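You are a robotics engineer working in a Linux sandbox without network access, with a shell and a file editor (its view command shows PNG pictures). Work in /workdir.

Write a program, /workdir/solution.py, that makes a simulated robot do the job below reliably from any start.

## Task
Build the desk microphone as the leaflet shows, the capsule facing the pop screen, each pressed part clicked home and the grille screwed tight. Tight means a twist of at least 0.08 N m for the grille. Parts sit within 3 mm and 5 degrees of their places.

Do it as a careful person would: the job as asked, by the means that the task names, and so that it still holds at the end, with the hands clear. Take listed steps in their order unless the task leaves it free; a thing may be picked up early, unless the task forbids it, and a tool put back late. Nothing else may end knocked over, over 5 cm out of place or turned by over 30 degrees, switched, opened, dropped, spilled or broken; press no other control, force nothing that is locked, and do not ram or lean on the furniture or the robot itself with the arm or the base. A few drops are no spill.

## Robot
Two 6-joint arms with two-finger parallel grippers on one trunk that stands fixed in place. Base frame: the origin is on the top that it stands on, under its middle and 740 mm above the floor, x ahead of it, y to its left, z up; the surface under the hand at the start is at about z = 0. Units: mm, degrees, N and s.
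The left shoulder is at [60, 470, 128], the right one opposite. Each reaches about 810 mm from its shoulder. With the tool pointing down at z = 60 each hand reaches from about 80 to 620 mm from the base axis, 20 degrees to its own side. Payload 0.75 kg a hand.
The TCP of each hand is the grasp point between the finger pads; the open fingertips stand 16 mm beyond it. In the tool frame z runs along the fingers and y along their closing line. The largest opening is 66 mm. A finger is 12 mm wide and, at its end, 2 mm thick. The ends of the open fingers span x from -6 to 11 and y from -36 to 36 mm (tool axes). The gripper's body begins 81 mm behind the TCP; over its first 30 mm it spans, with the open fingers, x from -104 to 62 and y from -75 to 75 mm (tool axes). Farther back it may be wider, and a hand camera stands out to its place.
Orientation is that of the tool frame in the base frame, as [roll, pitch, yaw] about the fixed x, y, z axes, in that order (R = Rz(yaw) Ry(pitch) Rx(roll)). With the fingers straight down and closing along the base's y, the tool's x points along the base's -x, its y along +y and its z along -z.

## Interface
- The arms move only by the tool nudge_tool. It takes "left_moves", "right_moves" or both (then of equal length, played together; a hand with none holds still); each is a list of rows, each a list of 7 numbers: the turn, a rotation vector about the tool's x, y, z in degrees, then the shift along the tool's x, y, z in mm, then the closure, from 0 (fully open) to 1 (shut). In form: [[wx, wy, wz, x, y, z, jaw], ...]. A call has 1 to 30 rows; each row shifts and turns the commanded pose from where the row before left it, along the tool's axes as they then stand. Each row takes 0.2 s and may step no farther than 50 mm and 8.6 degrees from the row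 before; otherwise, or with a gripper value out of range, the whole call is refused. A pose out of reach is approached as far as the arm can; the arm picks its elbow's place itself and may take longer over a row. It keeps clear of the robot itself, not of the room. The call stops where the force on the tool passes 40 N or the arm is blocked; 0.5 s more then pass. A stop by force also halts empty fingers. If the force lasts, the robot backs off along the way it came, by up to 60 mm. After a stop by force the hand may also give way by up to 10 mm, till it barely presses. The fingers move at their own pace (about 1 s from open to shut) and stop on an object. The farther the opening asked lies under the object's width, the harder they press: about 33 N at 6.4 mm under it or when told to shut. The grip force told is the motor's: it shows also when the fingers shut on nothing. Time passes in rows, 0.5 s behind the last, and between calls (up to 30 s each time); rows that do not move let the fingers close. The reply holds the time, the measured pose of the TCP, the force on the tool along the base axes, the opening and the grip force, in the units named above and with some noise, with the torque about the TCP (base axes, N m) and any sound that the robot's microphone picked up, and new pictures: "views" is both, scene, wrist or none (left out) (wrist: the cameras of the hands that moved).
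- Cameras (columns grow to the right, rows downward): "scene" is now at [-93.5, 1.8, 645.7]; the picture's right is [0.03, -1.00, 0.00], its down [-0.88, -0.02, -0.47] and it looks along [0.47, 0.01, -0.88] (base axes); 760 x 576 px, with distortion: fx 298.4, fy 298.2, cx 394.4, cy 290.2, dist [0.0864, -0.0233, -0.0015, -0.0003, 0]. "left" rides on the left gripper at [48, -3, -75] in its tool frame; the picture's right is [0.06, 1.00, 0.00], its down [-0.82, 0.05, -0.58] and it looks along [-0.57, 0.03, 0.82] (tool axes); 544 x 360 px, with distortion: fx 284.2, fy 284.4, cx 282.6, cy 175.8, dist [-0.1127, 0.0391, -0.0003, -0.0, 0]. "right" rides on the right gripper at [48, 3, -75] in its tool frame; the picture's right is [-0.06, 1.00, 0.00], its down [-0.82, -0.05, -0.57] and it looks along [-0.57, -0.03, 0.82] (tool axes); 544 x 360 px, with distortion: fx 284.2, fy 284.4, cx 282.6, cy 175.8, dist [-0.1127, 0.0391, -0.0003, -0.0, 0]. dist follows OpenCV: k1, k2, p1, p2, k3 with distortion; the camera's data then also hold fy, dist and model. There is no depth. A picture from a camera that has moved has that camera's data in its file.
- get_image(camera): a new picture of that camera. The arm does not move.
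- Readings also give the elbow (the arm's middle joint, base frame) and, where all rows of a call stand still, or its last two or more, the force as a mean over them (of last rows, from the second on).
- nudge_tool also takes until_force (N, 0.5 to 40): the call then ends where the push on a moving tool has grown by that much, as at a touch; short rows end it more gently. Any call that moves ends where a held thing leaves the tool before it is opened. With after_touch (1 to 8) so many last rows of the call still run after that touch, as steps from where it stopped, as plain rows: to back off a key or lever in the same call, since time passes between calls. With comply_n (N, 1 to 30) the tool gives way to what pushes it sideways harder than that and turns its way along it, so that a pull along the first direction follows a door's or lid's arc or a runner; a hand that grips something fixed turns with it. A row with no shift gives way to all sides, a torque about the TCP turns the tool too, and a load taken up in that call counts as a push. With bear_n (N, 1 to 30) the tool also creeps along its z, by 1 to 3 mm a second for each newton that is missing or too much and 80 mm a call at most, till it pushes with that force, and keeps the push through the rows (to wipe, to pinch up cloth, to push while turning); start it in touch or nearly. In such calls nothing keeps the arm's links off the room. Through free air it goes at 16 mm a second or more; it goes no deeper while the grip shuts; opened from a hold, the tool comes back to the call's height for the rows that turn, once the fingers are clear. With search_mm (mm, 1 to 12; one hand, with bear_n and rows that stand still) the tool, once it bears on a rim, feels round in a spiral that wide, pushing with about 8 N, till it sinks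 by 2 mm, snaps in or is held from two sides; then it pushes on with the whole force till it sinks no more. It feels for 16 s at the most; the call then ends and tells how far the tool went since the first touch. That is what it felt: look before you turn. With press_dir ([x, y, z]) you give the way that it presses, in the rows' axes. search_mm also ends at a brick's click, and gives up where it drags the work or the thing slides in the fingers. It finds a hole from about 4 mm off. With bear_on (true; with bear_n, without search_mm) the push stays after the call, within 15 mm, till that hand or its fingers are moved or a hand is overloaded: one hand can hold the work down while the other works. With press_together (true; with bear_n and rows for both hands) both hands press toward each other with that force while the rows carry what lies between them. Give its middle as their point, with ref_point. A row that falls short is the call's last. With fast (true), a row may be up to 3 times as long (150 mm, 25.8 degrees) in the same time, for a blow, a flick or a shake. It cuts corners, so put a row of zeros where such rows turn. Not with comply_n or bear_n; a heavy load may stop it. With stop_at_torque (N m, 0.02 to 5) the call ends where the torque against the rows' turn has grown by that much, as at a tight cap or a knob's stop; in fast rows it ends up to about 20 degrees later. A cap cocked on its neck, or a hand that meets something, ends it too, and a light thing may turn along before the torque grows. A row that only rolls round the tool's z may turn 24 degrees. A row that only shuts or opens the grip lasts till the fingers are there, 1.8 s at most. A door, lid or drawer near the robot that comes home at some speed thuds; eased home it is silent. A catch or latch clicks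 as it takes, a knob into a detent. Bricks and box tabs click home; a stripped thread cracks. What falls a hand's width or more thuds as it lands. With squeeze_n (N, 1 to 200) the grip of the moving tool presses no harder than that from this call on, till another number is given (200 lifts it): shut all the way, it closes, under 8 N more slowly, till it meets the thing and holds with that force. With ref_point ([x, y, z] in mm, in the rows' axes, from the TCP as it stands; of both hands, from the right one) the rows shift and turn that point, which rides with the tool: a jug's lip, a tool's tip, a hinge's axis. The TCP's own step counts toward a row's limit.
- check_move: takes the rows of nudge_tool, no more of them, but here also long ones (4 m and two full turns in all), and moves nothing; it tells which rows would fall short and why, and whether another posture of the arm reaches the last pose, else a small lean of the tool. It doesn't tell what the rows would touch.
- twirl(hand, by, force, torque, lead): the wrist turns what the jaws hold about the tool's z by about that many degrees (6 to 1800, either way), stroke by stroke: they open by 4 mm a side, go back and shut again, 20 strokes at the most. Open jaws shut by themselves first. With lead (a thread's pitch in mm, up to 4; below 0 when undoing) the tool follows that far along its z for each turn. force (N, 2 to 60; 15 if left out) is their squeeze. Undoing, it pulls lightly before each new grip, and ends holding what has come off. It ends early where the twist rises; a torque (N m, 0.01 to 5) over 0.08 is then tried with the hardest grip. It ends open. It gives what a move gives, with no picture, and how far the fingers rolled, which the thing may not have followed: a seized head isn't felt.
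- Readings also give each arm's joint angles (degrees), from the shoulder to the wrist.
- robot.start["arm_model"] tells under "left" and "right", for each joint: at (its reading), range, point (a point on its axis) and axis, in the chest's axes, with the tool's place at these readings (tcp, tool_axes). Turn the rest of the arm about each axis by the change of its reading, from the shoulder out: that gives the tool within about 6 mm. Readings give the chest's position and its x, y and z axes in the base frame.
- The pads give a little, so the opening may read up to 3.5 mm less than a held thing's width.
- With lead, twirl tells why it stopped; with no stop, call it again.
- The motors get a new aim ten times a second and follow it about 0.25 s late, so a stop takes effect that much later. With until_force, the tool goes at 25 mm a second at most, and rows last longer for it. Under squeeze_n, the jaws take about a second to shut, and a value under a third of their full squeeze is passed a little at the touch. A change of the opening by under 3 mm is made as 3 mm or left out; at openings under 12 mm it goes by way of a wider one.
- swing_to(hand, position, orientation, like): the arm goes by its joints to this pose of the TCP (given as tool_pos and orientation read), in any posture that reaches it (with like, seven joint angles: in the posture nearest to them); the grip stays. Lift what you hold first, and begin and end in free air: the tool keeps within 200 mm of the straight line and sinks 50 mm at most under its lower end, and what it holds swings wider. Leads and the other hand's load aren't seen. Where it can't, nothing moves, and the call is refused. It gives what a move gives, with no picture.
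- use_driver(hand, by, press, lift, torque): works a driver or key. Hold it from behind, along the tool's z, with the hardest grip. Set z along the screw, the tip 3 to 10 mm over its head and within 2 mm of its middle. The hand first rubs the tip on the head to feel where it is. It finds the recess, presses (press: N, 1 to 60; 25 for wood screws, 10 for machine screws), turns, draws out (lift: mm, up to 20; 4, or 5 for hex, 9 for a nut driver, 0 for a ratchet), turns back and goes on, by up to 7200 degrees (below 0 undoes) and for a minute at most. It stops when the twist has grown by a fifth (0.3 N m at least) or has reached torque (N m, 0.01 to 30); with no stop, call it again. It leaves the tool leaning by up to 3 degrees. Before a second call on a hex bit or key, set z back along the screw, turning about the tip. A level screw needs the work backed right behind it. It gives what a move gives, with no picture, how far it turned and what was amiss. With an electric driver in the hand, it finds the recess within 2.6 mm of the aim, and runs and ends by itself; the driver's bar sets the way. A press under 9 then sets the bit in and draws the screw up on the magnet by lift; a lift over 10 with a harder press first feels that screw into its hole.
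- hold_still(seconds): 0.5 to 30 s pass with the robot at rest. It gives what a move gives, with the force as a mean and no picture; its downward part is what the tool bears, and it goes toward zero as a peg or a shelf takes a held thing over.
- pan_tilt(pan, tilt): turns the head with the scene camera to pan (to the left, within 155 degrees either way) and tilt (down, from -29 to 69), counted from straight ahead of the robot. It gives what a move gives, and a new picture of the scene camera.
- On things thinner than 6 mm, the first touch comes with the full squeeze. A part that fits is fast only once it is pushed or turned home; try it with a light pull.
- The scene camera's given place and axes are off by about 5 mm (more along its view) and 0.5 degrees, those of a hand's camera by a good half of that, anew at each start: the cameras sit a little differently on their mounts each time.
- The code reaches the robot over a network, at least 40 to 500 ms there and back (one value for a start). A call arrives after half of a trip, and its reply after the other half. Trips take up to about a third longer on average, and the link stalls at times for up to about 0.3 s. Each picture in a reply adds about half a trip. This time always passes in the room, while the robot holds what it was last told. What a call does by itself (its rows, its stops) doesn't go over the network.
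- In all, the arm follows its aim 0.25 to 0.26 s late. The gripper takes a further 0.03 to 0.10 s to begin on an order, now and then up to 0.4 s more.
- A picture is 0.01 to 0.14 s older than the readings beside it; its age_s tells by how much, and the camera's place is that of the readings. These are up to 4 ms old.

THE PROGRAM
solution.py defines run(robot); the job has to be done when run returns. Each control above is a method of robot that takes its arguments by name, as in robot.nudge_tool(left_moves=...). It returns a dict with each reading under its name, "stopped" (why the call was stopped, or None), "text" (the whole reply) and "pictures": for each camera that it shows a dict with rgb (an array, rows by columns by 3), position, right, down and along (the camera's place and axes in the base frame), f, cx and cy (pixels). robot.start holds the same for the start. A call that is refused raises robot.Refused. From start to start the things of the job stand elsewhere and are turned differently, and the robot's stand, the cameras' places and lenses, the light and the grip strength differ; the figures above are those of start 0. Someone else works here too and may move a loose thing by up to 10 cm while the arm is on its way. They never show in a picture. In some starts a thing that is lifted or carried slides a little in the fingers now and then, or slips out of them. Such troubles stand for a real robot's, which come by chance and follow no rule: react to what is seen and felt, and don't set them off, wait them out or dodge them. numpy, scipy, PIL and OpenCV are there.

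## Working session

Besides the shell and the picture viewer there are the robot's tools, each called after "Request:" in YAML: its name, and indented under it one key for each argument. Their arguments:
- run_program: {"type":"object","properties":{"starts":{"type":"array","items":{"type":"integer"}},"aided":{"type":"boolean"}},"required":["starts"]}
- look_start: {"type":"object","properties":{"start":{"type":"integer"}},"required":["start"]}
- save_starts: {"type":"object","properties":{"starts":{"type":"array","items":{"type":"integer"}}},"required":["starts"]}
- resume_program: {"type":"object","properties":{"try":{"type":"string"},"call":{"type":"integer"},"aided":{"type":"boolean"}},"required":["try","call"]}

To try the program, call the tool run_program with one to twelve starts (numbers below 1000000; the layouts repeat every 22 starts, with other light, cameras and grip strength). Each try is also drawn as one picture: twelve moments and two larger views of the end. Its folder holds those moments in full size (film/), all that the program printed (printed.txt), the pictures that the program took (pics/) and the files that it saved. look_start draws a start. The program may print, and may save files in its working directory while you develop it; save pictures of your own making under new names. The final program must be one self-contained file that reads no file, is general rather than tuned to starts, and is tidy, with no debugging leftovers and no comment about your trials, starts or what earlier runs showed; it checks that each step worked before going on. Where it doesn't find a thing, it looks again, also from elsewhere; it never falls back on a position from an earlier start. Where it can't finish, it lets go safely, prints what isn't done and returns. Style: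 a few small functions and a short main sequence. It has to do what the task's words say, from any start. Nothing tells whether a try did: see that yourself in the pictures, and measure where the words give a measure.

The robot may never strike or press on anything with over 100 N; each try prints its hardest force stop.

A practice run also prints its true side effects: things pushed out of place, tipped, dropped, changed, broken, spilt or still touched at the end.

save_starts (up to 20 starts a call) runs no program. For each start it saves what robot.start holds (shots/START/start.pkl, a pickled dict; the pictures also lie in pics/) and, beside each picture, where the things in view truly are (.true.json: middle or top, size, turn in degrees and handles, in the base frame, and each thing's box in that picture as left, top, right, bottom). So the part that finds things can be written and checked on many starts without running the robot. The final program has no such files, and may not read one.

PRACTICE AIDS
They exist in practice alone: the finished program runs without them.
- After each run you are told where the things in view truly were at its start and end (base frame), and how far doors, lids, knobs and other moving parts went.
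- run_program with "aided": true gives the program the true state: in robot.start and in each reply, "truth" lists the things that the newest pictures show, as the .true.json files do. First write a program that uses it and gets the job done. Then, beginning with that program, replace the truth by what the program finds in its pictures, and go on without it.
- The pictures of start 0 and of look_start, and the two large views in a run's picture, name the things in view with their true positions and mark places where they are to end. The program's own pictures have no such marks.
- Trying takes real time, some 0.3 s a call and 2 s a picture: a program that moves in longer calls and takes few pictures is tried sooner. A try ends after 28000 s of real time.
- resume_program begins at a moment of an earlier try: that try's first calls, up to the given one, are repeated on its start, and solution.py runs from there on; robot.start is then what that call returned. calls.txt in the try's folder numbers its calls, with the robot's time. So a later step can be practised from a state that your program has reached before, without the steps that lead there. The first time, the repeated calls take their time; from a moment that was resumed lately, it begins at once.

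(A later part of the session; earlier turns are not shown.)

```bash
cd /workdir; wc -l src/*; cat src/10_geometry.py src/20_shapes.py src/30_pictures.py 2>/dev/null | head -700
```

```text
   79 src/10_geometry.py
  128 src/20_shapes.py
  191 src/30_pictures.py
  156 src/40_parts.py
   57 src/50_belief.py
  223 src/60_arm.py
  181 src/70_bench.py
  246 src/75_finding.py
  118 src/80_plans.py
  165 src/85_steps.py
   83 src/90_main.py
 1627 total
"""Builds the desk microphone from its leaflet.

Things are found by fitting their outlines to the pictures. Every fit also calibrates the arms,
whose readings are some degrees off. Lengths are in mm, angles in degrees, poses are 4 x 4 matrices.
"""
import itertools
import re
from dataclasses import dataclass

import cv2
import numpy as np
from scipy.sparse.csgraph import dijkstra
from scipy.spatial.transform import Rotation


class Trouble(Exception):
    """A step did not work; the text tells how."""


# ---------------------------------------------------------------- poses

X, Y, Z = np.eye(3)


def unit(v):
    v = np.asarray(v, float)
    return v / np.maximum(np.linalg.norm(v, axis=-1, keepdims=True), 1e-9)


def pose(place=(0, 0, 0), axes=np.eye(3)):
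    T = np.eye(4)
    T[:3, :3], T[:3, 3] = axes, place
    return T


def shift(x=0, y=0, z=0):
    return pose((x, y, z))


def turn(axis, degrees):
    """The turn about X, Y or Z; an array of angles gives an array of poses."""
    i, j = (np.argmax(axis) + np.array([1, 2])) % 3
    a = np.radians(degrees)
    T = np.zeros(np.shape(a) + (4, 4)) + np.eye(4)
    T[..., i, i], T[..., i, j], T[..., j, i], T[..., j, j] = np.cos(a), -np.sin(a), np.sin(a), np.cos(a)
    return T


def twist(v):
    """The pose given by a rotation vector and a shift."""
    return pose(v[3:], Rotation.from_rotvec(v[:3], degrees=True).as_matrix())


def untwist(T):
    return np.r_[Rotation.from_matrix(T[:3, :3]).as_rotvec(degrees=True), T[:3, 3]]


def inv(T):
    return np.linalg.inv(T)


def between(A, B):
    """The twist that leads from A to B, in the axes of A."""
    return untwist(inv(A) @ B)


def apply(T, points):
    return np.asarray(points) @ np.swapaxes(T[..., :3, :3], -1, -2) + T[..., None, :3, 3]


def heading(v):
    return np.degrees(np.arctan2(v[1], v[0]))


def lean(T):
    """How far the z axis of a pose is from upright."""
    return np.degrees(np.arccos(np.clip(T[..., 2, 2], -1, 1)))


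# ---------------------------------------------------------------- shapes

class Solid:
    """A cylinder (size: diameter) or a box (size: two sides) that reaches from z0 to z1 in its frame.

    bevel rounds its edges, bore opens a round hole in its top, and with z0 = z1 it is a mere mark on a
    surface. weight, crease and base tell how well its outline, its inner edges and its lower edge show.
    """

    def __init__(self, size, z0, z1, frame=np.eye(4), bevel=0.4, bore=0, weight=1.0, crease=1.0, base=1.0):
        self.round = np.isscalar(size)
        self.half = np.r_[np.broadcast_to(size, 2), z1 - z0] / 2
        self.frame = frame @ shift(z=(z0 + z1) / 2)
        self.mark = z0 == z1
        self.bevel = 0 if self.mark else bevel
        self.bore, self.weight, self.crease, self.base = bore, weight, crease, base
        self.edges = self.rims() if self.round else self.box_edges()

    def moved(self, T):
        twin = object.__new__(Solid)
        twin.__dict__ = dict(self.__dict__, frame=T @ self.frame)
        return twin

    @staticmethod
    def spots(half):
        """Evenly spread places along an edge."""
        n = int(np.clip(round(half / 1.2), 3, 30))
        return half * np.linspace(-1, 1, 2 * n + 1)[1::2, None]

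    @staticmethod
    def pack(edges):
        """Rows of points, tangents and the normals of the two faces that meet there."""
        return np.concatenate([np.stack(np.broadcast_arrays(*edge)) for edge in edges], 1)

    def rims(self):
        r, _, h = self.half - self.bevel
        out = turn(Z, np.linspace(0, 360, 12 + 2 * int(r), endpoint=False))[:, :3, 0]
        along = np.cross(Z, out)
        edges = [(r * out + up * h * Z, along, up * Z, out) for up in ((1,) if self.mark else (1, -1))]
        if self.bore:
            edges.append((self.bore / 2 * out + h * Z, along, Z, unit(Z - out)))
        return self.pack(edges)

    def box_edges(self):
        h, E = self.half - self.bevel, np.eye(3)
        return self.pack([(self.spots(h[i]) * E[i] + a * h[j] * E[j] + b * h[k] * E[k], E[i], b * E[k], a * E[j])
                          for i, j, k in ((0, 1, 2), (1, 0, 2), (2, 0, 1)) for a in (1, -1) for b in (1, -1)
                          if not self.mark or (k == 2 and b == 1)])

    def corners(self):
        """Points that span the solid, in its frame."""
        if self.round:
            return np.vstack([turn(Z, np.arange(0, 360, 30))[:, :3, :3] @ (self.half * [1, 0, up]) for up in (1, -1)])
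        return self.half * np.array(list(itertools.product((1, -1), repeat=3)))

    def limbs(self, eye):
        """The two lines where the side of a cylinder turns away from the eye."""
        r, _, h = self.half - self.bevel
        wide = np.degrees(np.arccos(self.half[0] / max(np.hypot(*eye[:2]), self.half[0])))
        return self.pack([(r * out + self.spots(0.9 * h) * Z, Z, out, out)
                          for out in turn(Z, heading(eye) + np.array([wide, -wide]))[:, :3, 0]])

    def outline(self, eye):
        """Points on the edges as the eye sees them, with their tangents and weights."""
        eye = (eye - self.frame[:3, 3]) @ self.frame[:3, :3]
        p, t, a, b = np.hstack([self.edges, self.limbs(eye)]) if self.round and not self.mark else self.edges
        sight = unit(eye - p)
        fa, fb = (a * sight).sum(1), (b * sight).sum(1)
        limb, crease = (a == b).all(1), (fa > 0) & (fb > 0)
        bulge = np.where((crease | limb)[:, None], a + b, a * abs(fb)[:, None] + b * abs(fa)[:, None])
        w = np.where(crease, self.crease * np.clip(4 * np.minimum(fa, fb), 0, 1), (fa > 0) | (fb > 0))
        w = np.where(limb, np.clip(4 * np.hypot(sight[:, 0], sight[:, 1]) - 0.4, 0, 1), w)
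        w = (fa > 0.15) if self.mark else w * np.where(a[:, 2] < 0, self.base, 1)
        return apply(self.frame, p + self.bevel * unit(bulge)), t @ self.frame[:3, :3].T, self.weight * w

    def hides(self, points, eye, grow=-0.4):
        """Which of the points lie behind this solid."""
        if self.mark:
            return np.zeros(len(points), bool)
        o, d = (eye - self.frame[:3, 3]) @ self.frame[:3, :3], (points - eye) @ self.frame[:3, :3] + 1e-9
        h = self.half + grow
        ends = np.sort([(-h - o) / d, (h - o) / d], 0)
        near, far = ends[0].max(1), ends[1].min(1)
        if self.round:
            a, b = (d[:, :2] ** 2).sum(1), d[:, :2] @ o[:2]
            root = np.sqrt(np.maximum(b * b - a * (o[:2] @ o[:2] - h[0] ** 2), 0))
            near, far = np.maximum(near, (-b - root) / a), np.minimum(far, (-b + root) / a)
        entry, end = (np.linalg.norm(o[:2] + d[:, :2] * k, axis=1) for k in (near[:, None], 1))
        return (near < far) & (near < 1) & (far > 0) & (np.maximum(entry, end) >= self.bore / 2 - grow * (self.bore > 0))

    def distance(self, points):
        """Signed distance of points from this solid."""
        p = abs((points - self.frame[:3, 3]) @ self.frame[:3, :3])
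        if self.round:
            p = np.stack([np.hypot(p[..., 0], p[..., 1]), p[..., 2]], -1)
        p = p - self.half[-p.shape[-1]:]
        return np.linalg.norm(np.maximum(p, 0), axis=-1) + np.minimum(p.max(-1), 0)


class Wire:
    """Straight edges that always show, each given by its ends."""

    def __init__(self, lines):
        self.points = np.concatenate([np.linspace(a, b, 18)[1:-1] for a, b in lines])
        self.tangents = np.repeat([unit(b - a) for a, b in lines], 16, 0)

    def outline(self, eye):
        return self.points, self.tangents, np.ones(len(self.points))

    def hides(self, points, eye):
        return np.zeros(len(points), bool)


def moved(shape, T):
    return [solid.moved(T) for solid in shape]


def outline(shape, eye):
    """The edges of a list of solids; what they hide of each other has no weight."""
    lines = [solid.outline(eye) for solid in shape]
    owner = np.repeat(np.arange(len(shape)), [len(line[0]) for line in lines])
    p, t, w = (np.concatenate(column) for column in zip(*lines))
    p, t, w, owner = p[w > 0], t[w > 0], w[w > 0], owner[w > 0]
    for k, solid in enumerate(shape):
        w = w * ((owner == k) | ~solid.hides(p, eye))
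    return p, t, w


# ---------------------------------------------------------------- pictures

SEEN, UNSEEN = 0.2, 0.3  # the share of an outline that has to lie on edges, and that of one out of view
FINGER = np.array([[17.4, 19.7, -25], [9.2, 2.1, 16], [9.2, 0, 16], [-0.5, 0, 16], [-22.7, 6.1, -45]])


def finger_corners(opening):
    return [(FINGER + Y * opening / 2) * [1, side, 1] for side in (1, -1)]


class Picture:
    """One camera picture, with the means to fit shapes to its edges. Poses here are in the camera's frame."""

    def __init__(self, data):
        self.rgb = data['rgb']
        axes = Rotation.from_matrix(np.column_stack([data['right'], data['down'], data['along']])).as_matrix()
        self.camera = pose(data['position'], axes)
        self.lens = np.array([[data['f'], 0, data['cx']], [0, data['fy'], data['cy']], [0, 0, 1]])
        self.distortion = np.asarray(data['dist'], float)
        self.tone = np.sqrt(cv2.GaussianBlur(self.rgb.astype(np.float32), (0, 0), 0.7) + 4)
        self.light = cv2.GaussianBlur((self.rgb.astype(np.float32) / 255) ** 2.2, (0, 0), 0.7)
        self.free = np.ones(self.rgb.shape[:2], np.uint8)
        self.maps = None

    def project(self, points):
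        k1, k2, p1, p2, k3 = self.distortion
        x, y = (points[..., :2] / np.maximum(points[..., 2:], 5)).T
        r = np.minimum(x * x + y * y, 2.5)
        g = 1 + r * (k1 + r * (k2 + r * k3))
        g += 2 * np.clip(p1 * y + p2 * x, -0.01, 0.01)
        bent = np.array([x * g + p2 * r, y * g + p1 * r])
        return bent.T * np.diag(self.lens)[:2] + self.lens[:2, 2]

    def rays(self, pixels):
        xy = cv2.undistortPoints(np.asarray(pixels, float).reshape(-1, 1, 2), self.lens, self.distortion)[:, 0]
        return np.c_[xy, np.ones(len(xy))]

    def shows(self, pixels):
        u, v = np.round(pixels).astype(int).T
        height, width = self.free.shape
        return (u.clip(3, width - 4) == u) & (v.clip(3, height - 4) == v) & (self.free[v % height, u % width] > 0)

    def mask_fingers(self, hand, opening):
        for corners, aside in zip(finger_corners(opening), (2000, -2000)):
            uv = self.project(apply(hand, corners))
            out = uv[1] + 1.6 * (uv[0] - uv[1])
            shade = np.int32([[out, *uv[1:4], uv[3] + 1.6 * (uv[4] - uv[3]), [aside, 900], [aside, out[1]]]])
            cv2.fillPoly(self.free, shade, 0)
            cv2.polylines(self.free, shade, True, 0, 7)

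    def silhouette(self, shape, T):
        mask = np.zeros_like(self.free)
        for solid in shape:
            corners = apply(T @ solid.frame, solid.corners())
            if corners[:, 2].max() > 20:
                cv2.fillConvexPoly(mask, cv2.convexHull(self.project(corners).round().astype(np.int32)), 1)
        return mask

    def tints(self, bare):
        """For each pixel: how much lighter, redder and bluer it is than the bare pixels, and the first squared."""
        logs = np.log(self.tone ** 2 + 4)
        red, green, blue = np.moveaxis(logs - np.median(logs[bare], 0), 2, 0)
        light = (red + green + blue) / 3
        return np.dstack([light, red - green, blue - green, light ** 2])

    def trace(self, shape, T, cover=()):
        """The edge points that should show, with their pixels, normals and weights."""
        eye = inv(T)[:3, 3]
        p, t, w = outline(shape, eye)
        seen = apply(T, p)
        for solid in cover:
            w = w * ~solid.hides(seen, np.zeros(3), 1.0)
        uv = self.project(seen)
        normal = unit(self.project(apply(T, p + 0.1 * t)) - uv)[:, ::-1] * [1, -1]
        keep = (w > 0.02) & self.shows(uv) & (seen[:, 2] > 20)
        return p[keep], uv[keep], normal[keep], w[keep]

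    def nearest_edges(self, uv, normal, spread):
        """For each pixel, how far along its normal the likeliest edge lies and how clear it is.

        Edges are chosen by tone, so that dark ones count, and placed by light, so that blur does not move them.
        """
        reach = np.ceil(2.5 * spread) + 2.5
        steps = np.arange(-reach, reach + 0.01, 0.5)
        across = np.array([-1.2, 0, 1.2])[:, None] * (normal[:, ::-1] * [1, -1])[:, None, None]
        at = (uv[:, None, None] + steps[:, None, None] * normal[:, None, None] + across).reshape(len(uv), -1, 2)
        slopes = []
        for image in (self.tone, self.light):
            line = cv2.remap(image, at.astype(np.float32), None, cv2.INTER_LINEAR, borderMode=cv2.BORDER_REPLICATE)
            line = line.reshape(len(uv), -1, 3, 3).mean(2)
            change = line[:, 2:] - line[:, :-2]
            slope = np.sqrt(change.mean(2) ** 2 + 3 * change.var(2))
            slopes.append((slope[:, :-2], slope[:, 1:-1], slope[:, 2:]))
        rows, steps = np.arange(len(uv)), steps[2:-2]
        a, b, c = slopes[0]
        merit = ((b >= a) & (b > c)) * np.sqrt(np.maximum(b - 0.04, 0)) * np.exp(-0.5 * (steps / spread) ** 2)
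        chosen = merit.argmax(1)
        clear = (merit.max(1) > 0) * (1 - 0.04 / (b[rows, chosen] ** 2 + 0.04))
        a, b, c = slopes[1]
        nearness = ((b >= a) & (b > c)) * np.maximum(1.6 - abs(steps - steps[chosen, None]), 0)
        peak = rows, nearness.argmax(1)
        exact = steps[peak[1]] + (a - c)[peak] / 4 / np.minimum((a - 2 * b + c)[peak], -1e-9)
        return np.where(nearness.max(1) > 0, exact, steps[chosen]), clear

    def edge_maps(self):
        """How much each pixel looks like an edge, for twelve directions."""
        if self.maps is None:
            tone = cv2.GaussianBlur(self.tone, (0, 0), 0.8)
            gx, gy = (cv2.Sobel(tone, cv2.CV_32F, k, 1 - k, scale=1 / 8) for k in (1, 0))
            xx, xy, yy = (gx * gx).mean(2), (gx * gy).mean(2), (gy * gy).mean(2)
            slopes = np.sqrt([abs(xx * c * c + 2 * xy * c * s + yy * s * s)
                              for c, s in np.float32(turn(Z, np.arange(0, 180, 15))[:, :2, 0])])
            maps = np.tanh(np.maximum(slopes - np.roll(slopes, 6, 0), 0) / 0.2)
            self.maps = np.where(self.free > 0, maps, np.float32(0.15))
        return self.maps

    def votes(self, shape, T, reach, cover=()):
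        """How well the outline matches when shifted by up to reach pixels, and its middle pixel."""
        _, uv, normal, w = self.trace(shape, T, cover)
        size = 2 * reach + 1
        total = np.zeros((size, size), np.float32)
        if len(uv) < 10:
            return total, self.lens[:2, 2]
        maps, (height, width) = self.edge_maps(), self.free.shape
        for (u, v), k, weight in zip(np.round(uv).astype(int) - reach, np.round(heading(normal.T) / 15) % 12, w):
            patch = maps[int(k), max(v, 0):v + size, max(u, 0):u + size]
            total[max(-v, 0):height - v, max(-u, 0):width - u] += np.float32(weight) * (patch - np.float32(0.15))
        return total / w.sum(), uv.mean(0)

    def slide(self, shape, T, reach, cover=()):
        """The best shift of the whole outline across the picture: its score and the pose."""
        votes, middle = self.votes(shape, T, reach, cover)
        step = np.array(np.unravel_index(votes.argmax(), votes.shape))[::-1] - reach
        a, b = unit(self.rays([middle, middle + step]))
        return votes.max(), twist(np.r_[np.degrees(np.cross(a, b)), 0, 0, 0]) @ T

    def slot_turn(self, T, length, cover=()):
        """By how much T has to be turned for the straight edges round its origin to run along its y axis."""
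        turns = np.arange(-90, 90, 0.5)
        grid = np.stack(np.meshgrid(np.linspace(-4.5, 4.5, 31), np.linspace(-0.5, 0.5, 27) * length, [0]), -1)
        points = apply(T @ turn(Z, turns), grid.reshape(-1, 3))
        pixels, few = self.project(points), points[::30, ::10].reshape(-1, 3)
        hidden = ~self.shows(self.project(few)) | np.any([solid.hides(few, np.zeros(3)) for solid in cover], 0)
        if hidden.mean() > 0.1 or T[:3, 2] @ unit(T[:3, 3]) > -0.35:
            return 0
        tones = cv2.remap(self.tone.mean(2), pixels.astype(np.float32), None, cv2.INTER_CUBIC)
        return turns[(np.diff(tones.reshape(-1, 27, 31).mean(1)) ** 2).sum(1).argmax()]

    def motion(self, T, points):
        """How the pixels of the points move with each of the six twists of T."""
        nudged = [points + 0.01 * np.radians(np.cross(axis, points)) for axis in np.eye(3)]
        nudged += [points + 0.01 * axis for axis in np.eye(3)]
        return np.stack([self.project(apply(T, p)) - self.project(apply(T, points)) for p in nudged], -1) / 0.01

    def refine(self, shape, T, prior, covariance, spreads=(4, 3, 2, 1.5, 1.2, 1.2), cover=()):
        """Draws the outline onto the edges: the share that found one, the pose and its covariance.

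        Where little of the outline is in view, the share tends to UNSEEN.
        """
        known = inv(covariance)
        for spread in spreads:
            p, uv, normal, weight = self.trace(shape, T, cover)
            if len(p) < 10:
                return UNSEEN, prior, covariance
            offset, clear = self.nearest_edges(uv, normal, spread)
            J, strayed, step = np.einsum('ni,nij->nj', normal, self.motion(T, p)), between(prior, T), np.zeros(6)
            for _ in range(5):
                w = weight * clear / (1 + ((offset - J @ step) / (0.6 * spread)) ** 2) ** 2
                H = J.T * w @ J / 4 + known
                step = np.linalg.solve(H, J.T * w @ offset / 4 - known @ strayed)
            T = T @ twist(step)
        return (w.sum() + 10 * UNSEEN) / (weight.sum() + 10), T, inv(H)

    def fit(self, shape, prior, covariance, cover=(), tries=40):
        """Searches all the poses that the covariance allows; gives what refine gives."""
        points = self.trace(shape, prior, cover)[0]
        if len(points) < 10:
            return UNSEEN, prior, covariance
        motion = self.motion(prior, points)
        blur = np.sqrt(np.einsum('nij,jk,nik->ni', motion, covariance, motion).max())
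        starts = [prior]
        if blur > 1.5:
            draws = np.random.default_rng(0).multivariate_normal(np.zeros(6), covariance, min(tries, int(3 * blur)))
            middle = motion.mean(0)
            draws -= draws @ middle.T @ inv(middle @ covariance @ middle.T) @ middle @ covariance
            slid = [self.slide(shape, prior @ twist(v), int(min(3 * blur + 2, 110)), cover) for v in (0 * draws[0], *draws)]
            starts += [T for _, T in sorted(slid, key=lambda s: -s[0])[:4]]
        fits = [self.refine(shape, T, prior, covariance, cover=cover) for T in starts]
        return max(fits, key=lambda f: f[0] - 0.002 * between(prior, f[1]) @ inv(covariance) @ between(prior, f[1]))
```

```bash
cd /workdir; cat src/40_parts.py src/50_belief.py src/60_arm.py
```

```text
# ---------------------------------------------------------------- the things of the job

PAD = np.array([3.0, 0, 9])  # the middle of the finger pads in the tool frame
TIP = np.array([4.5, 0, 12.3])  # where they take hold of something that lies flat
END = np.array([4.4, 0, 16])  # the end of the shut fingers
WIDEST, SPARE = 66, 16  # how far the fingers open, and how much wider than a part
ANY_TURN = np.arange(0, 360, 15)
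HALF_TURN = np.array([0, 180])
ANY_SIDE = range(0, 180, 15)
UPRIGHT, SLANTED, FLAT = (0, 15, -15, 30, -30), (45, -45, 55, -55), (65, -65, 75, -75, 90, -90)
POST, SHAFT, SOCKET = shift(35, 0), shift(-12, -32), shift(-60, 0)
PLATE = 18  # the height of the foot's plate


@dataclass(eq=False)
class Grasp:
    pose: np.ndarray  # of the tool, in the frame of the part
    width: float
    cost: float = 0

    @property
    def opening(self):
        return min(self.width + SPARE, WIDEST) if self.width else 0


def pinches(lowest, width, tilts=UPRIGHT, sides=(0,), frame=np.eye(4), cost=0, at=PAD):
    """Grasps across a part's axis whose fingertips stay above lowest."""
    return [Grasp(frame @ shift(z=lowest + 7 * np.cos(np.radians(t)) + 6.5 * abs(np.sin(np.radians(t))))
                  @ turn(Z, side) @ turn(Y, 180 + t) @ shift(*-at), width, cost + (abs(t) - abs(tilts[0])) / 25)
            for side in sides for t in tilts]


def rim_pinches(tilts, rolls=(0,)):
    """Grasps across the capsule's disc, which lies flat at first."""
    return [Grasp(shift(z=28.8) @ turn(X, roll) @ turn(Y, 180 + way * t) @ shift(*-TIP), 32)
            for t in tilts for roll in rolls for way in (1, -1)]


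def overturned(height):
    return shift(z=height) @ turn(X, 180)


@dataclass(eq=False)
class Thing:
    """Something on the bench. Its frame has z up, as it stands in the finished microphone."""
    name: str
    shape: list
    turns: np.ndarray  # the turns about z that leave it the same
    tint: tuple  # how much lighter, redder and bluer than the table it looks, and how patchy
    tips: tuple = (0,)  # by how much it can be tipped over and rest on the table, the usual way first
    seat: np.ndarray = None  # its pose on the foot
    depth: float = 0  # how far it slides onto its seat
    above: float = 0  # how much higher it has to pass on its way there
    clicks: bool = False
    screws: bool = False
    grasps: list = ()  # for putting it in place
    spare: list = ()  # for turning it over
    squeeze: float = 200
    play: float = 4  # how far above its seat it may stand until it is pressed or screwed home
    berth: np.ndarray = None  # its pose in the rack, if it comes there

    # what is found out about it
    home: bool = False  # whether it was heard to click or felt to be tight
    fitted: tuple = ()  # the solids of the parts that it bears
    laid: tuple = ()  # the tip in which it was laid down
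    astray: bool = False  # whether it may have fallen, any way up
    not_at: tuple = ()  # places where it only seemed to be
    score: float = 0  # how well it showed from the head
    rest: np.ndarray = None  # its pose relative to its spot
    spot: object = None  # x, y, yaw, and how far it is raised and leans

    def pose(self):
        x, y, yaw, z, *leaning = self.spot.value
        return shift(x, y, z) @ turn(Z, yaw) @ twist([*leaning, 0, 0, 0, 0]) @ self.rest

    def solids(self):
        return [*self.shape, *self.fitted]

    def points(self):
        return np.vstack([apply(solid.frame, solid.corners()) for solid in self.shape])

    def plainness(self):
        """A key to sort by: colourful things are easier to find than grey ones, and large ones than small ones."""
        return np.abs(self.tint[:3]).sum() < 0.4, -np.ptp(self.points(), axis=0).prod()

    def turn_shows(self, tip):
        """Whether its turn about its own axis is known well enough when it is tipped over by so much."""
        return tip < 30 or 0 not in self.tips or len(self.turns) > 2

    def resting(self, tip):
        """Its pose on the table, tipped over by so much, with its middle over the origin."""
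        points = apply(turn(Y, tip), self.points())
        return shift(-(points[:, 0].min() + points[:, 0].max()) / 2, 0, -points[:, 2].min() * (tip != 0)) @ turn(Y, tip)


def make_foot():
    return Thing('foot', [
        Solid((180.3, 110.3), 2.2, 19, bevel=5, crease=0), Solid(12, 19, 59.7, POST, weight=0.5, base=0),
        Solid((8.1, 8.1), 59.7, 73.7, POST, base=0), Solid(10.9, 19, 20.3, SHAFT, weight=0.5),
        Solid(5.9, 20.3, 29, SHAFT, weight=0.5, base=0), Solid((18.1, 18.1), 19, 33.6, SOCKET, weight=0.7, base=0.3),
        Solid((9.2, 9.2), 33.6, 33.6, SOCKET)], np.array([0]), (-0.75, -0.05, 0.1, 0.2))


def make_rack():
    return Thing('rack', [Solid((150, 60), 0, 20)], HALF_TURN, (-0.2, 0.2, -0.25, 0.25))


def make_leaflet():
    sheet = shift(0, -96) @ turn(X, -27)
    return Thing('leaflet', [Solid((420, 4), 0, 297, sheet, crease=0),
                             Solid((110, 68), 2, 2, sheet @ shift(140, 0, 44) @ turn(X, 90), weight=0.5)],
                 np.array([0]), (0.1, 0, 0, 0.6))


def make_parts():
    """The parts in the order of the leaflet."""
    disc = shift(z=28.8) @ turn(Y, 90)
    return [
        Thing('gain knob', [Solid(22.5, 0, 17.4, crease=0), Solid(18.3, 17.4, 17.4)], ANY_TURN, (-0.05, 0.1, -0.3, 0.25), (0, 90, 180),
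              SHAFT @ shift(z=20.2), depth=9, clicks=True, grasps=pinches(3, 23),
              spare=pinches(1.5, 23, SLANTED + FLAT) + pinches(1.5, 23, SLANTED, frame=overturned(17.4))),
        Thing('stem tube', [Solid(22, 0, 29.6, bore=13.1)], ANY_TURN, (-0.35, 0, 0, 0.3), (0, 90), POST @ shift(z=18), depth=56,
              grasps=pinches(10, 22), spare=pinches(9, 22, SLANTED + FLAT)),
        Thing('rubber damper', [Solid(38, 0, 12.2, bore=13.1)], ANY_TURN, (-0.45, 0.75, -0.1, 0.3), (0, 90), POST @ shift(z=47.3), depth=26.7,
              grasps=pinches(1.5, 38), spare=pinches(1.5, 38, SLANTED + FLAT), squeeze=11),
        Thing('bottom cup', [Solid(49.9, 0, 7.8), Solid(43, 7.8, 24.5, base=0.3), Solid(39.9, 26, 26),
                             Solid((2.3, 27), 24.7, 24.7, weight=2.5)], HALF_TURN, (-0.1, -0.03, 0.04, 0.25), (0, 101, 180),
              POST @ shift(z=60), depth=14, clicks=True, grasps=pinches(10, 43, sides=ANY_SIDE),
              spare=pinches(9.5, 43, SLANTED + FLAT, ANY_SIDE) + pinches(12, 50, SLANTED, ANY_SIDE, overturned(26))),
        Thing('circuit board', [Solid((1.6, 26), 0, 63, bevel=0.2, crease=0.3), Solid((11.7, 17.7), 36, 54, crease=0.5)],
              HALF_TURN, (-0.6, 0.4, -0.2, 0.3), (88,), POST @ shift(z=78), depth=8, clicks=True, berth=shift(-55, 0, 6.2),
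              grasps=pinches(39, 12, sides=(90,)) + pinches(38, 26, UPRIGHT + SLANTED + FLAT, cost=3, at=TIP)),
        Thing('brass band', [Solid(53.1, 0, 10.3, bore=44)], ANY_TURN, (-0.5, 0.08, -0.25, 0.25), (0, 90), POST @ shift(z=68), depth=18, above=56,
              grasps=pinches(1.5, 53), spare=pinches(1.5, 53, SLANTED + FLAT)),
        Thing('body sleeve', [Solid(49.9, 0, 63.5, bore=43.9)], ANY_TURN, (-0.8, -0.6, 0.13, 0.5), (0, 90), POST @ shift(z=78), depth=8, above=56,
              grasps=pinches(38, 50), spare=pinches(26, 50, SLANTED + FLAT)),
        Thing('capsule deck', [Solid(43, 0, 6.5, weight=0.3), Solid(50.3, 6.5, 16), Solid(41.7, 16, 23.3, base=0.3),
                               Solid((4.8, 13), 23, 23, weight=5)], HALF_TURN, (-1.05, 0, 0.07, 0.25), (0, 90, 180),
              POST @ shift(z=135), depth=7, clicks=True, grasps=pinches(7, 50, sides=ANY_SIDE),
              spare=pinches(4, 50, SLANTED + FLAT, ANY_SIDE) + pinches(4, 50, SLANTED, ANY_SIDE, overturned(23.3))),
        Thing('capsule', [Solid(31.8, -6.1, 6.1, disc, crease=0.5), Solid((11.9, 17.9), 7.1, 13.8, crease=0.5),
                          Solid((4.2, 12), 0, 7.1, crease=0.5), Solid(24.6, 6.1, 6.1, disc, weight=0.5),
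                          Solid(24.6, 6.1, 6.1, disc @ turn(Y, 180), weight=0.5)], HALF_TURN, (-0.25, 0.15, -0.55, 0.3), (90,),
              POST @ shift(z=151.3), depth=7, clicks=True,
              grasps=rim_pinches((45, 60, 75)), spare=rim_pinches((75, 90, 105, 120), (0, 25, -25, 50, -50))),
        Thing('grille', [Solid(50, -13.2, 0, turn(X, 180), bore=42), Solid(49, 1, 65, bevel=14.5, crease=0, base=0)],
              ANY_TURN, (-0.2, 0, 0.03, 0.45), (90, 0), POST @ shift(z=151), depth=10, above=38, play=6.5, screws=True,
              grasps=pinches(24, 49, UPRIGHT + SLANTED + FLAT)),
        Thing('pop screen', [Solid((8, 8), 0, 14), Solid((13.8, 13.8), 14, 43.6, crease=0.4),
                             Solid(6.9, 43.6, 114, base=0),
                             Solid(92.5, -4.5, 4.5, shift(z=159.4) @ turn(Y, 90), bevel=4.5, crease=0)], HALF_TURN, (-0.8, -0.03, 0.1, 0.3), (91,),
              SOCKET @ shift(z=19.6), depth=14, clicks=True, berth=shift(50, 0, 6.2),
              grasps=pinches(26, 14, SLANTED + FLAT, (0, 90)) + pinches(26, 14, SLANTED + FLAT, cost=3, at=TIP)
              + [grasp for z in (47, 67, 87) for grasp in pinches(z, 7, SLANTED + FLAT, ANY_SIDE, cost=z / 20)])]


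# ---------------------------------------------------------------- what is known, and how well

class Belief:
    """One Kalman filter over the errors of the arms and the spots of the things."""

    NOISE = np.diag(np.array([0.15, 0.15, 0.1, 0.25, 0.25, 0.3]) ** 2)

    def __init__(self):
        self.mean, self.covariance = np.zeros(0), np.zeros((0, 0))

    def unknown(self, value, sigma):
        index = len(self.mean) + np.arange(len(sigma))
        self.mean = np.r_[self.mean, value]
        self.covariance = np.pad(self.covariance, (0, len(sigma)))
        self.covariance[index, index] = np.square(sigma)
        return Unknown(self, index)

    def predict(self, model, unknowns):
        """The pose that model() gives, how it depends on the unknowns, and its covariance."""
        T, J = model(), np.zeros((6, len(self.mean)))
        for k in np.concatenate([u.index for u in unknowns]):
            self.mean[k] += 0.01
            J[:, k] = between(T, model()) / 0.01
            self.mean[k] -= 0.01
        return T, J, J @ self.covariance @ J.T + self.NOISE

    def learn(self, model, unknowns, seen, covariance):
        """Takes in that the predicted pose, sharpened by a picture, has become seen."""
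        before = self.mean.copy()
        for _ in range(3):
            T, J, S = self.predict(model, unknowns)
            gain = self.covariance @ J.T @ inv(S)
            self.mean = before + gain @ (between(T, seen) + J @ (self.mean - before))
        self.covariance = self.covariance - gain @ (S - covariance) @ gain.T


class Unknown:
    def __init__(self, belief, index):
        self.belief, self.index = belief, index

    @property
    def value(self):
        return self.belief.mean[self.index]

    @property
    def sigma(self):
        return np.sqrt(self.belief.covariance[self.index, self.index])

    def reset(self, value, sigma):
        self.belief.mean[self.index] = value
        self.belief.covariance[self.index] = self.belief.covariance[:, self.index] = 0
        self.loosen(sigma)

    def loosen(self, sigma):
        self.belief.covariance[self.index, self.index] += np.square(sigma)


# ---------------------------------------------------------------- an arm

UPPER_ARM, FOREARM, HAND = np.array([59.6, 0, 300]), 300, 199.8
LOWEST, HIGHEST = np.array([-165, -98, 22, -168, 12, -168]), np.array([165, 66, 172, 168, 121, 168])
PARKED = np.array([0, -14, 90, 0, 104, 0.0])
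PLAY = np.array([0.16, 0.9, 0.35, 0.08, 0.25, 0.2])  # how far friction keeps a moving joint behind its command
STIFFNESS = np.array([300, 300, 300, 60, 120, 60])  # N m per radian
LIGHT, HARD = 9, 33  # N: the push that slides a part on, and the one that clicks it home
MOUNTS = {'left': [-28.07, -26.48, 83.6, 48, -3, -75], 'right': [-26.9, -28.55, 90.16, 48, 3, -75]}
FINGER_BALLS = np.array([[1.5, 1, 15, 1], [7.5, 1, 15, 1], [4, 2.5, 9, 4], [3, 4.5, 0, 7], [2, 9, -18, 11],
                         [0, 14, -42, 17], [0, 17, -66, 20]])
HAND_BALLS = np.array([[0, -55, -100, 24], [0, -20, -102, 26], [0, 20, -102, 26], [0, 55, -100, 24],
                       [46, -9, -90, 17], [46, 9, -90, 17], [-48, 0, -112, 24], [-78, 0, -116, 26],
                       [-102, 0, -120, 26], [0, 0, -135, 36], [0, 0, -170, 33], [0, 0, -200, 33]])


def drawn_in(joints):
    """The posture that faces the same way with the hand drawn in as when parked."""
    return PARKED + joints * [1, 0, 0, 0, 0, 1]


class Arm:
    """Moves one arm by its joints. Poses are true ones: the readings corrected by the calibration."""

    def __init__(self, robot, side, belief):
        self.robot, self.side, self.sign = robot, side, {'left': -1, 'right': 1}[side]
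        self.shoulder = np.array([60, -470 * self.sign, 128.0])
        self.offsets = belief.unknown(np.zeros(6), [2, 2, 2.5, 4, 4, 4])
        self.flange = belief.unknown([0, 0, 0, -1, 0, -1], [0.3, 0.3, 0.3, 0.7, 0.5, 0.7])
        self.mount = twist(np.array(MOUNTS[side]))
        self.jaw, self.slack, self.clicked = 0.0, np.zeros(6), False  # slack: the command less the reading
        self.load, self.held, self.width = None, None, 0  # what it holds, its pose in the tool and its width
        self.read(robot.start)

    # kinematics

    def links(self, joints):
        """The frames of the forearm and of the tool."""
        q1, q2, q3, q4, q5, q6 = np.moveaxis(joints * [self.sign, 1, 1, self.sign, 1, self.sign], -1, 0)
        forearm = pose(self.shoulder) @ turn(Z, q1) @ turn(Y, q2) @ pose(UPPER_ARM) @ turn(Y, q3)
        return forearm, forearm @ shift(z=FOREARM) @ turn(Z, q4) @ turn(Y, q5) @ turn(Z, q6) @ shift(z=HAND)

    def angles(self, T):
        """The inverse of links, with the elbow up and the wrist bent down."""
        x, y, z = np.moveaxis(T[..., :3, 3] - HAND * T[..., :3, 2] - self.shoulder, -1, 0)
        upper, far, crank = np.linalg.norm(UPPER_ARM), np.sqrt(x * x + y * y + z * z), heading(UPPER_ARM[::-2])
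        elbow = np.arccos(np.clip((far ** 2 - upper ** 2 - FOREARM ** 2) / (2 * upper * FOREARM), -1, 1))
        q1, q3 = heading((x, y)), np.degrees(elbow) + crank
        q2 = heading((z, np.hypot(x, y))) - heading((upper + FOREARM * np.cos(elbow), FOREARM * np.sin(elbow))) - crank
        M = np.moveaxis(turn(Y, -q2 - q3) @ turn(Z, -q1) @ T, (-2, -1), (0, 1))
        q4, q5, q6 = heading(M[:, 2]), np.degrees(np.arccos(M[2, 2].clip(-1, 1))), heading((-M[2, 0], M[2, 1]))
        return np.stack([self.sign * q1, q2, q3, self.sign * q4, q5, self.sign * q6], -1)

    def tool(self, joints=None):
        return self.links((self.joints if joints is None else joints) + self.offsets.value)[1] @ twist(self.flange.value)

    def camera(self):
        return self.tool() @ self.mount

    def solve(self, T):
        return self.angles(T @ inv(twist(self.flange.value))) - self.offsets.value

    def strain(self, joints):
        """A cost that grows toward the joints' limits and is infinite beyond them."""
        room = np.minimum(joints - LOWEST, HIGHEST - joints)
        room[..., 2] = np.minimum(room[..., 2], room[..., 2] + self.offsets.value[2])
        cost = (np.maximum(1 - room / 20, 0) ** 2).sum(-1) * 3 + (joints[..., 3] / 70) ** 2 + (joints[..., 5] / 200) ** 2
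        wrist = apply(self.links(joints)[0], [FOREARM * Z])[..., 0, :] - self.shoulder
        ahead = (wrist * turn(Z, self.sign * joints[..., 0])[..., :3, 0]).sum(-1)
        return np.where((room.min(-1) > 0) & (ahead > 70), cost, np.inf)

    def balls(self, joints, opening, load=np.zeros((0, 3))):
        """Centres and radii of balls that fill the arm and cover the points of its load."""
        fingers = FINGER_BALLS + [0, opening / 2, 0, 0]
        hand = np.vstack([fingers, fingers * [1, -1, 1, 1], HAND_BALLS, np.c_[load, np.zeros(len(load))]])
        forearm = apply(self.links(joints + self.offsets.value)[0], np.outer(np.arange(0, FOREARM, 43), Z))
        return np.concatenate([apply(self.tool(joints), hand[:, :3]), forearm], -2), np.r_[hand[:, 3], [35] * 7]

    def lever(self, point):
        """How a point that rides with the tool moves with each joint, in mm per degree."""
        here = apply(self.tool(), [point])
        return (apply(self.tool(self.joints + 0.01 * np.eye(6)), [point]) - here)[:, 0].T / 0.01

    # readings and moves

    def read(self, reply):
        axes = Rotation.from_euler('xyz', reply[self.side + '_orientation'], degrees=True).as_matrix()
        self.joints = self.angles(pose(reply[self.side + '_tool_pos'], axes))
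        self.force = np.array(reply[self.side + '_contact_force'])
        self.opening, self.reply = reply[self.side + '_opening'], reply
        self.clicked |= 'snap' in reply.get('heard', '')
        return reply

    def picture(self):
        self.command([self.joints + self.slack], views='wrist')
        picture = Picture(self.reply['pictures'][self.side])
        picture.camera = self.camera()
        picture.mask_fingers(inv(self.mount), self.opening)
        return picture

    def find_mount(self):
        """Places the camera by the edges of the fingers in its picture."""
        picture = Picture(self.robot.start['pictures'][self.side])
        edges = [Wire([(c[k], c[k + 1]) for c in finger_corners(self.opening) for k in (0, 2, 3)])]
        prior, covariance = inv(self.mount), np.diag(np.array([0.3, 0.3, 0.3, 4, 4, 4]) ** 2)
        fits = [picture.refine(edges, prior @ shift(*v), prior, covariance, (8, 5, 3, 2, 1.5))
                for v in itertools.product((-4, 0, 4), (-3, 0, 3), (-4, 0, 4))]
        self.mount = inv(max(fits, key=lambda f: f[0])[1])

    def rows(self, commands):
        poses = self.links(np.array(commands))[1]
        return [[*between(a, b).tolist(), self.jaw] for a, b in zip(poses, poses[1:])]

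    def barred(self, path):
        """The places on a path, from 0 to 1, where the robot says that it would fall short."""
        picks = np.linspace(len(path) - 1, 0, min(len(path), 30)).round().astype(int)[::-1]
        text = self.robot.check_move(**{self.side + '_moves': self.rows([self.joints + self.slack, *path[picks]])})['text']
        short = re.search(r'fall short: row ([\d, ]+)', text)
        return [int(row) / len(picks) for row in short[1].split(',')] if short else []

    def command(self, commands, **options):
        """Plays joint commands; tells whether they ran to their end."""
        path = [self.joints + self.slack]
        for goal in commands:
            path.extend(self.pace(path[-1], goal, 45))
        for k in range(0, len(path) - 1, 30):
            batch = path[k:k + 31]
            self.read(self.robot.nudge_tool(**{self.side + '_moves': self.rows(batch)}, **options))
            stopped = self.reply['stopped'] or 'out of reach' in self.reply['text']
            self.slack = np.zeros(6) if stopped else batch[-1] - self.joints
            if self.load and ('left the tool' in str(stopped) or self.opening < 0.6 * self.width):
                part, self.load = self.load, None
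                part.astray = True
                raise Trouble(f'the {part.name} slipped out of the fingers')
            if stopped:
                return False
        return True

    def follow(self, path):
        """Goes through free air along a path of joint angles, leading each joint by its play."""
        steps = np.diff([self.joints, *path], axis=0)
        leads, lead = [], self.slack.clip(-PLAY, PLAY)
        for step in steps:
            lead = np.where(abs(step) > 0.03, PLAY * np.sign(step), lead)
            leads.append(lead)
        before = self.joints
        if not self.command([self.joints + leads[0], *(np.array(path) + leads)]):
            raise Trouble(f'the {self.side} arm was stopped: {self.reply["stopped"] or "out of reach"}')
        ran = (abs(self.joints - before) > 0.3) & (abs(steps[-1]) > 0.1)
        self.slack = np.where(ran, lead, self.slack.clip(-PLAY, PLAY))

    def pace(self, a, b, step=36):
        """The joint angles on the way from a to b, a row apart."""
        tools = self.links(np.linspace(a, b, 9))[1]
        turned, shifted = 8 * np.max([np.linalg.norm(between(A, B).reshape(2, 3), axis=1)
                                      for A, B in zip(tools, tools[1:])], 0)
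        return np.linspace(a, b, int(max(5.5 * turned, shifted) / step) + 2)[1:]

    def line(self, target, step=12):
        """Moves the tool in a straight line."""
        start = self.tool()
        way = between(start, target)
        count = int(max(np.linalg.norm(way[:3]) / 4, np.linalg.norm(way[3:]) / step)) + 1
        path = self.solve(np.array([start @ twist(way * (k + 1) / count) for k in range(count)]))
        if abs(path - path.clip(LOWEST, HIGHEST)).max() > 5 or abs(np.diff([self.joints, *path], axis=0)).max() > 25:
            raise Trouble(f'the {self.side} arm does not reach far enough')
        self.follow(path)

    def settle(self, target, point=PAD, tolerance=0.6, away=Z):
        """Brings a point that rides with the tool to where the target pose has it.

        The joints stick, so every try backs away and comes in by the same stroke, aimed anew by the last miss.
        """
        goal = self.solve(target)
        back = self.solve(pose(10 * away) @ target) - goal
        play = PLAY * np.where(back > -0.01, 1, -1)
        aim = goal - play
        for gain in (1, 0.6, 0.6, 0.5, 0.5, 0.5, 0.5, 0):
            stroke = [aim + share * back for share in (1, 0.5, 0.15, 0, 0)]
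            if not self.command([self.joints + play, *[aim + back + 2.4 * play] * 2, *stroke]):
                raise Trouble(f'the {self.side} arm was stopped')
            miss = (apply(target, [point]) - apply(self.tool(), [point]))[0]
            miss -= 0.6 * (miss @ away) * away
            if np.linalg.norm(miss) < tolerance and np.linalg.norm(between(self.tool(), target)[:3]) < 1.5 * tolerance:
                return
            aim = aim + gain * (goal - self.joints)

    def press(self, point, depth, firm=-np.inf, beyond=5):
        """Lowers a point that rides with the tool by depth, or a little beyond, and gives what is left of depth.

        It ends at a click or at a light resistance, but within firm of the depth it pushes hard.
        """
        def height():
            return apply(self.tool(), [point])[0, 2]

        start, top = self.links(self.joints + self.slack)[1], height()
        sunk, push, step, self.clicked = 0, 0, 2.5, False
        for _ in range(50):
            spent = push > (1.6 * HARD if depth - sunk < firm else LIGHT) or self.force[2] > HARD
            if spent or self.clicked or sunk > depth + beyond:
                break
            spring = np.degrees(np.degrees(self.lever(point)[2]) / 1000 * -push / STIFFNESS)
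            if not self.command([self.angles(shift(z=-sunk - step) @ start) + spring]):
                break
            gained = top - height() - sunk
            sunk += gained
            push = push + 4 if gained < 0.35 * step else max(push - 2.5 * max(gained - step, 0), 0)
            step = np.clip(min(1.5 * gained, (depth - sunk) / 2), 2, 7)
        return depth - sunk

    def relax(self):
        """Takes the spring out of the joints, bit by bit as long as they still push."""
        for _ in range(8):
            if self.force[2] > 5:
                self.command([self.joints + self.slack * max(1 - 0.8 / (abs(self.slack).max() + 1e-6), 0)])
        self.slack = self.slack.clip(-PLAY, PLAY)
        self.command([self.joints])

    def grip(self, opening, **options):
        self.jaw = float(np.clip(1 - opening / WIDEST, 0, 1))
        self.read(self.robot.nudge_tool(**{self.side + '_moves': [[0] * 6 + [self.jaw]]}, **options))
```

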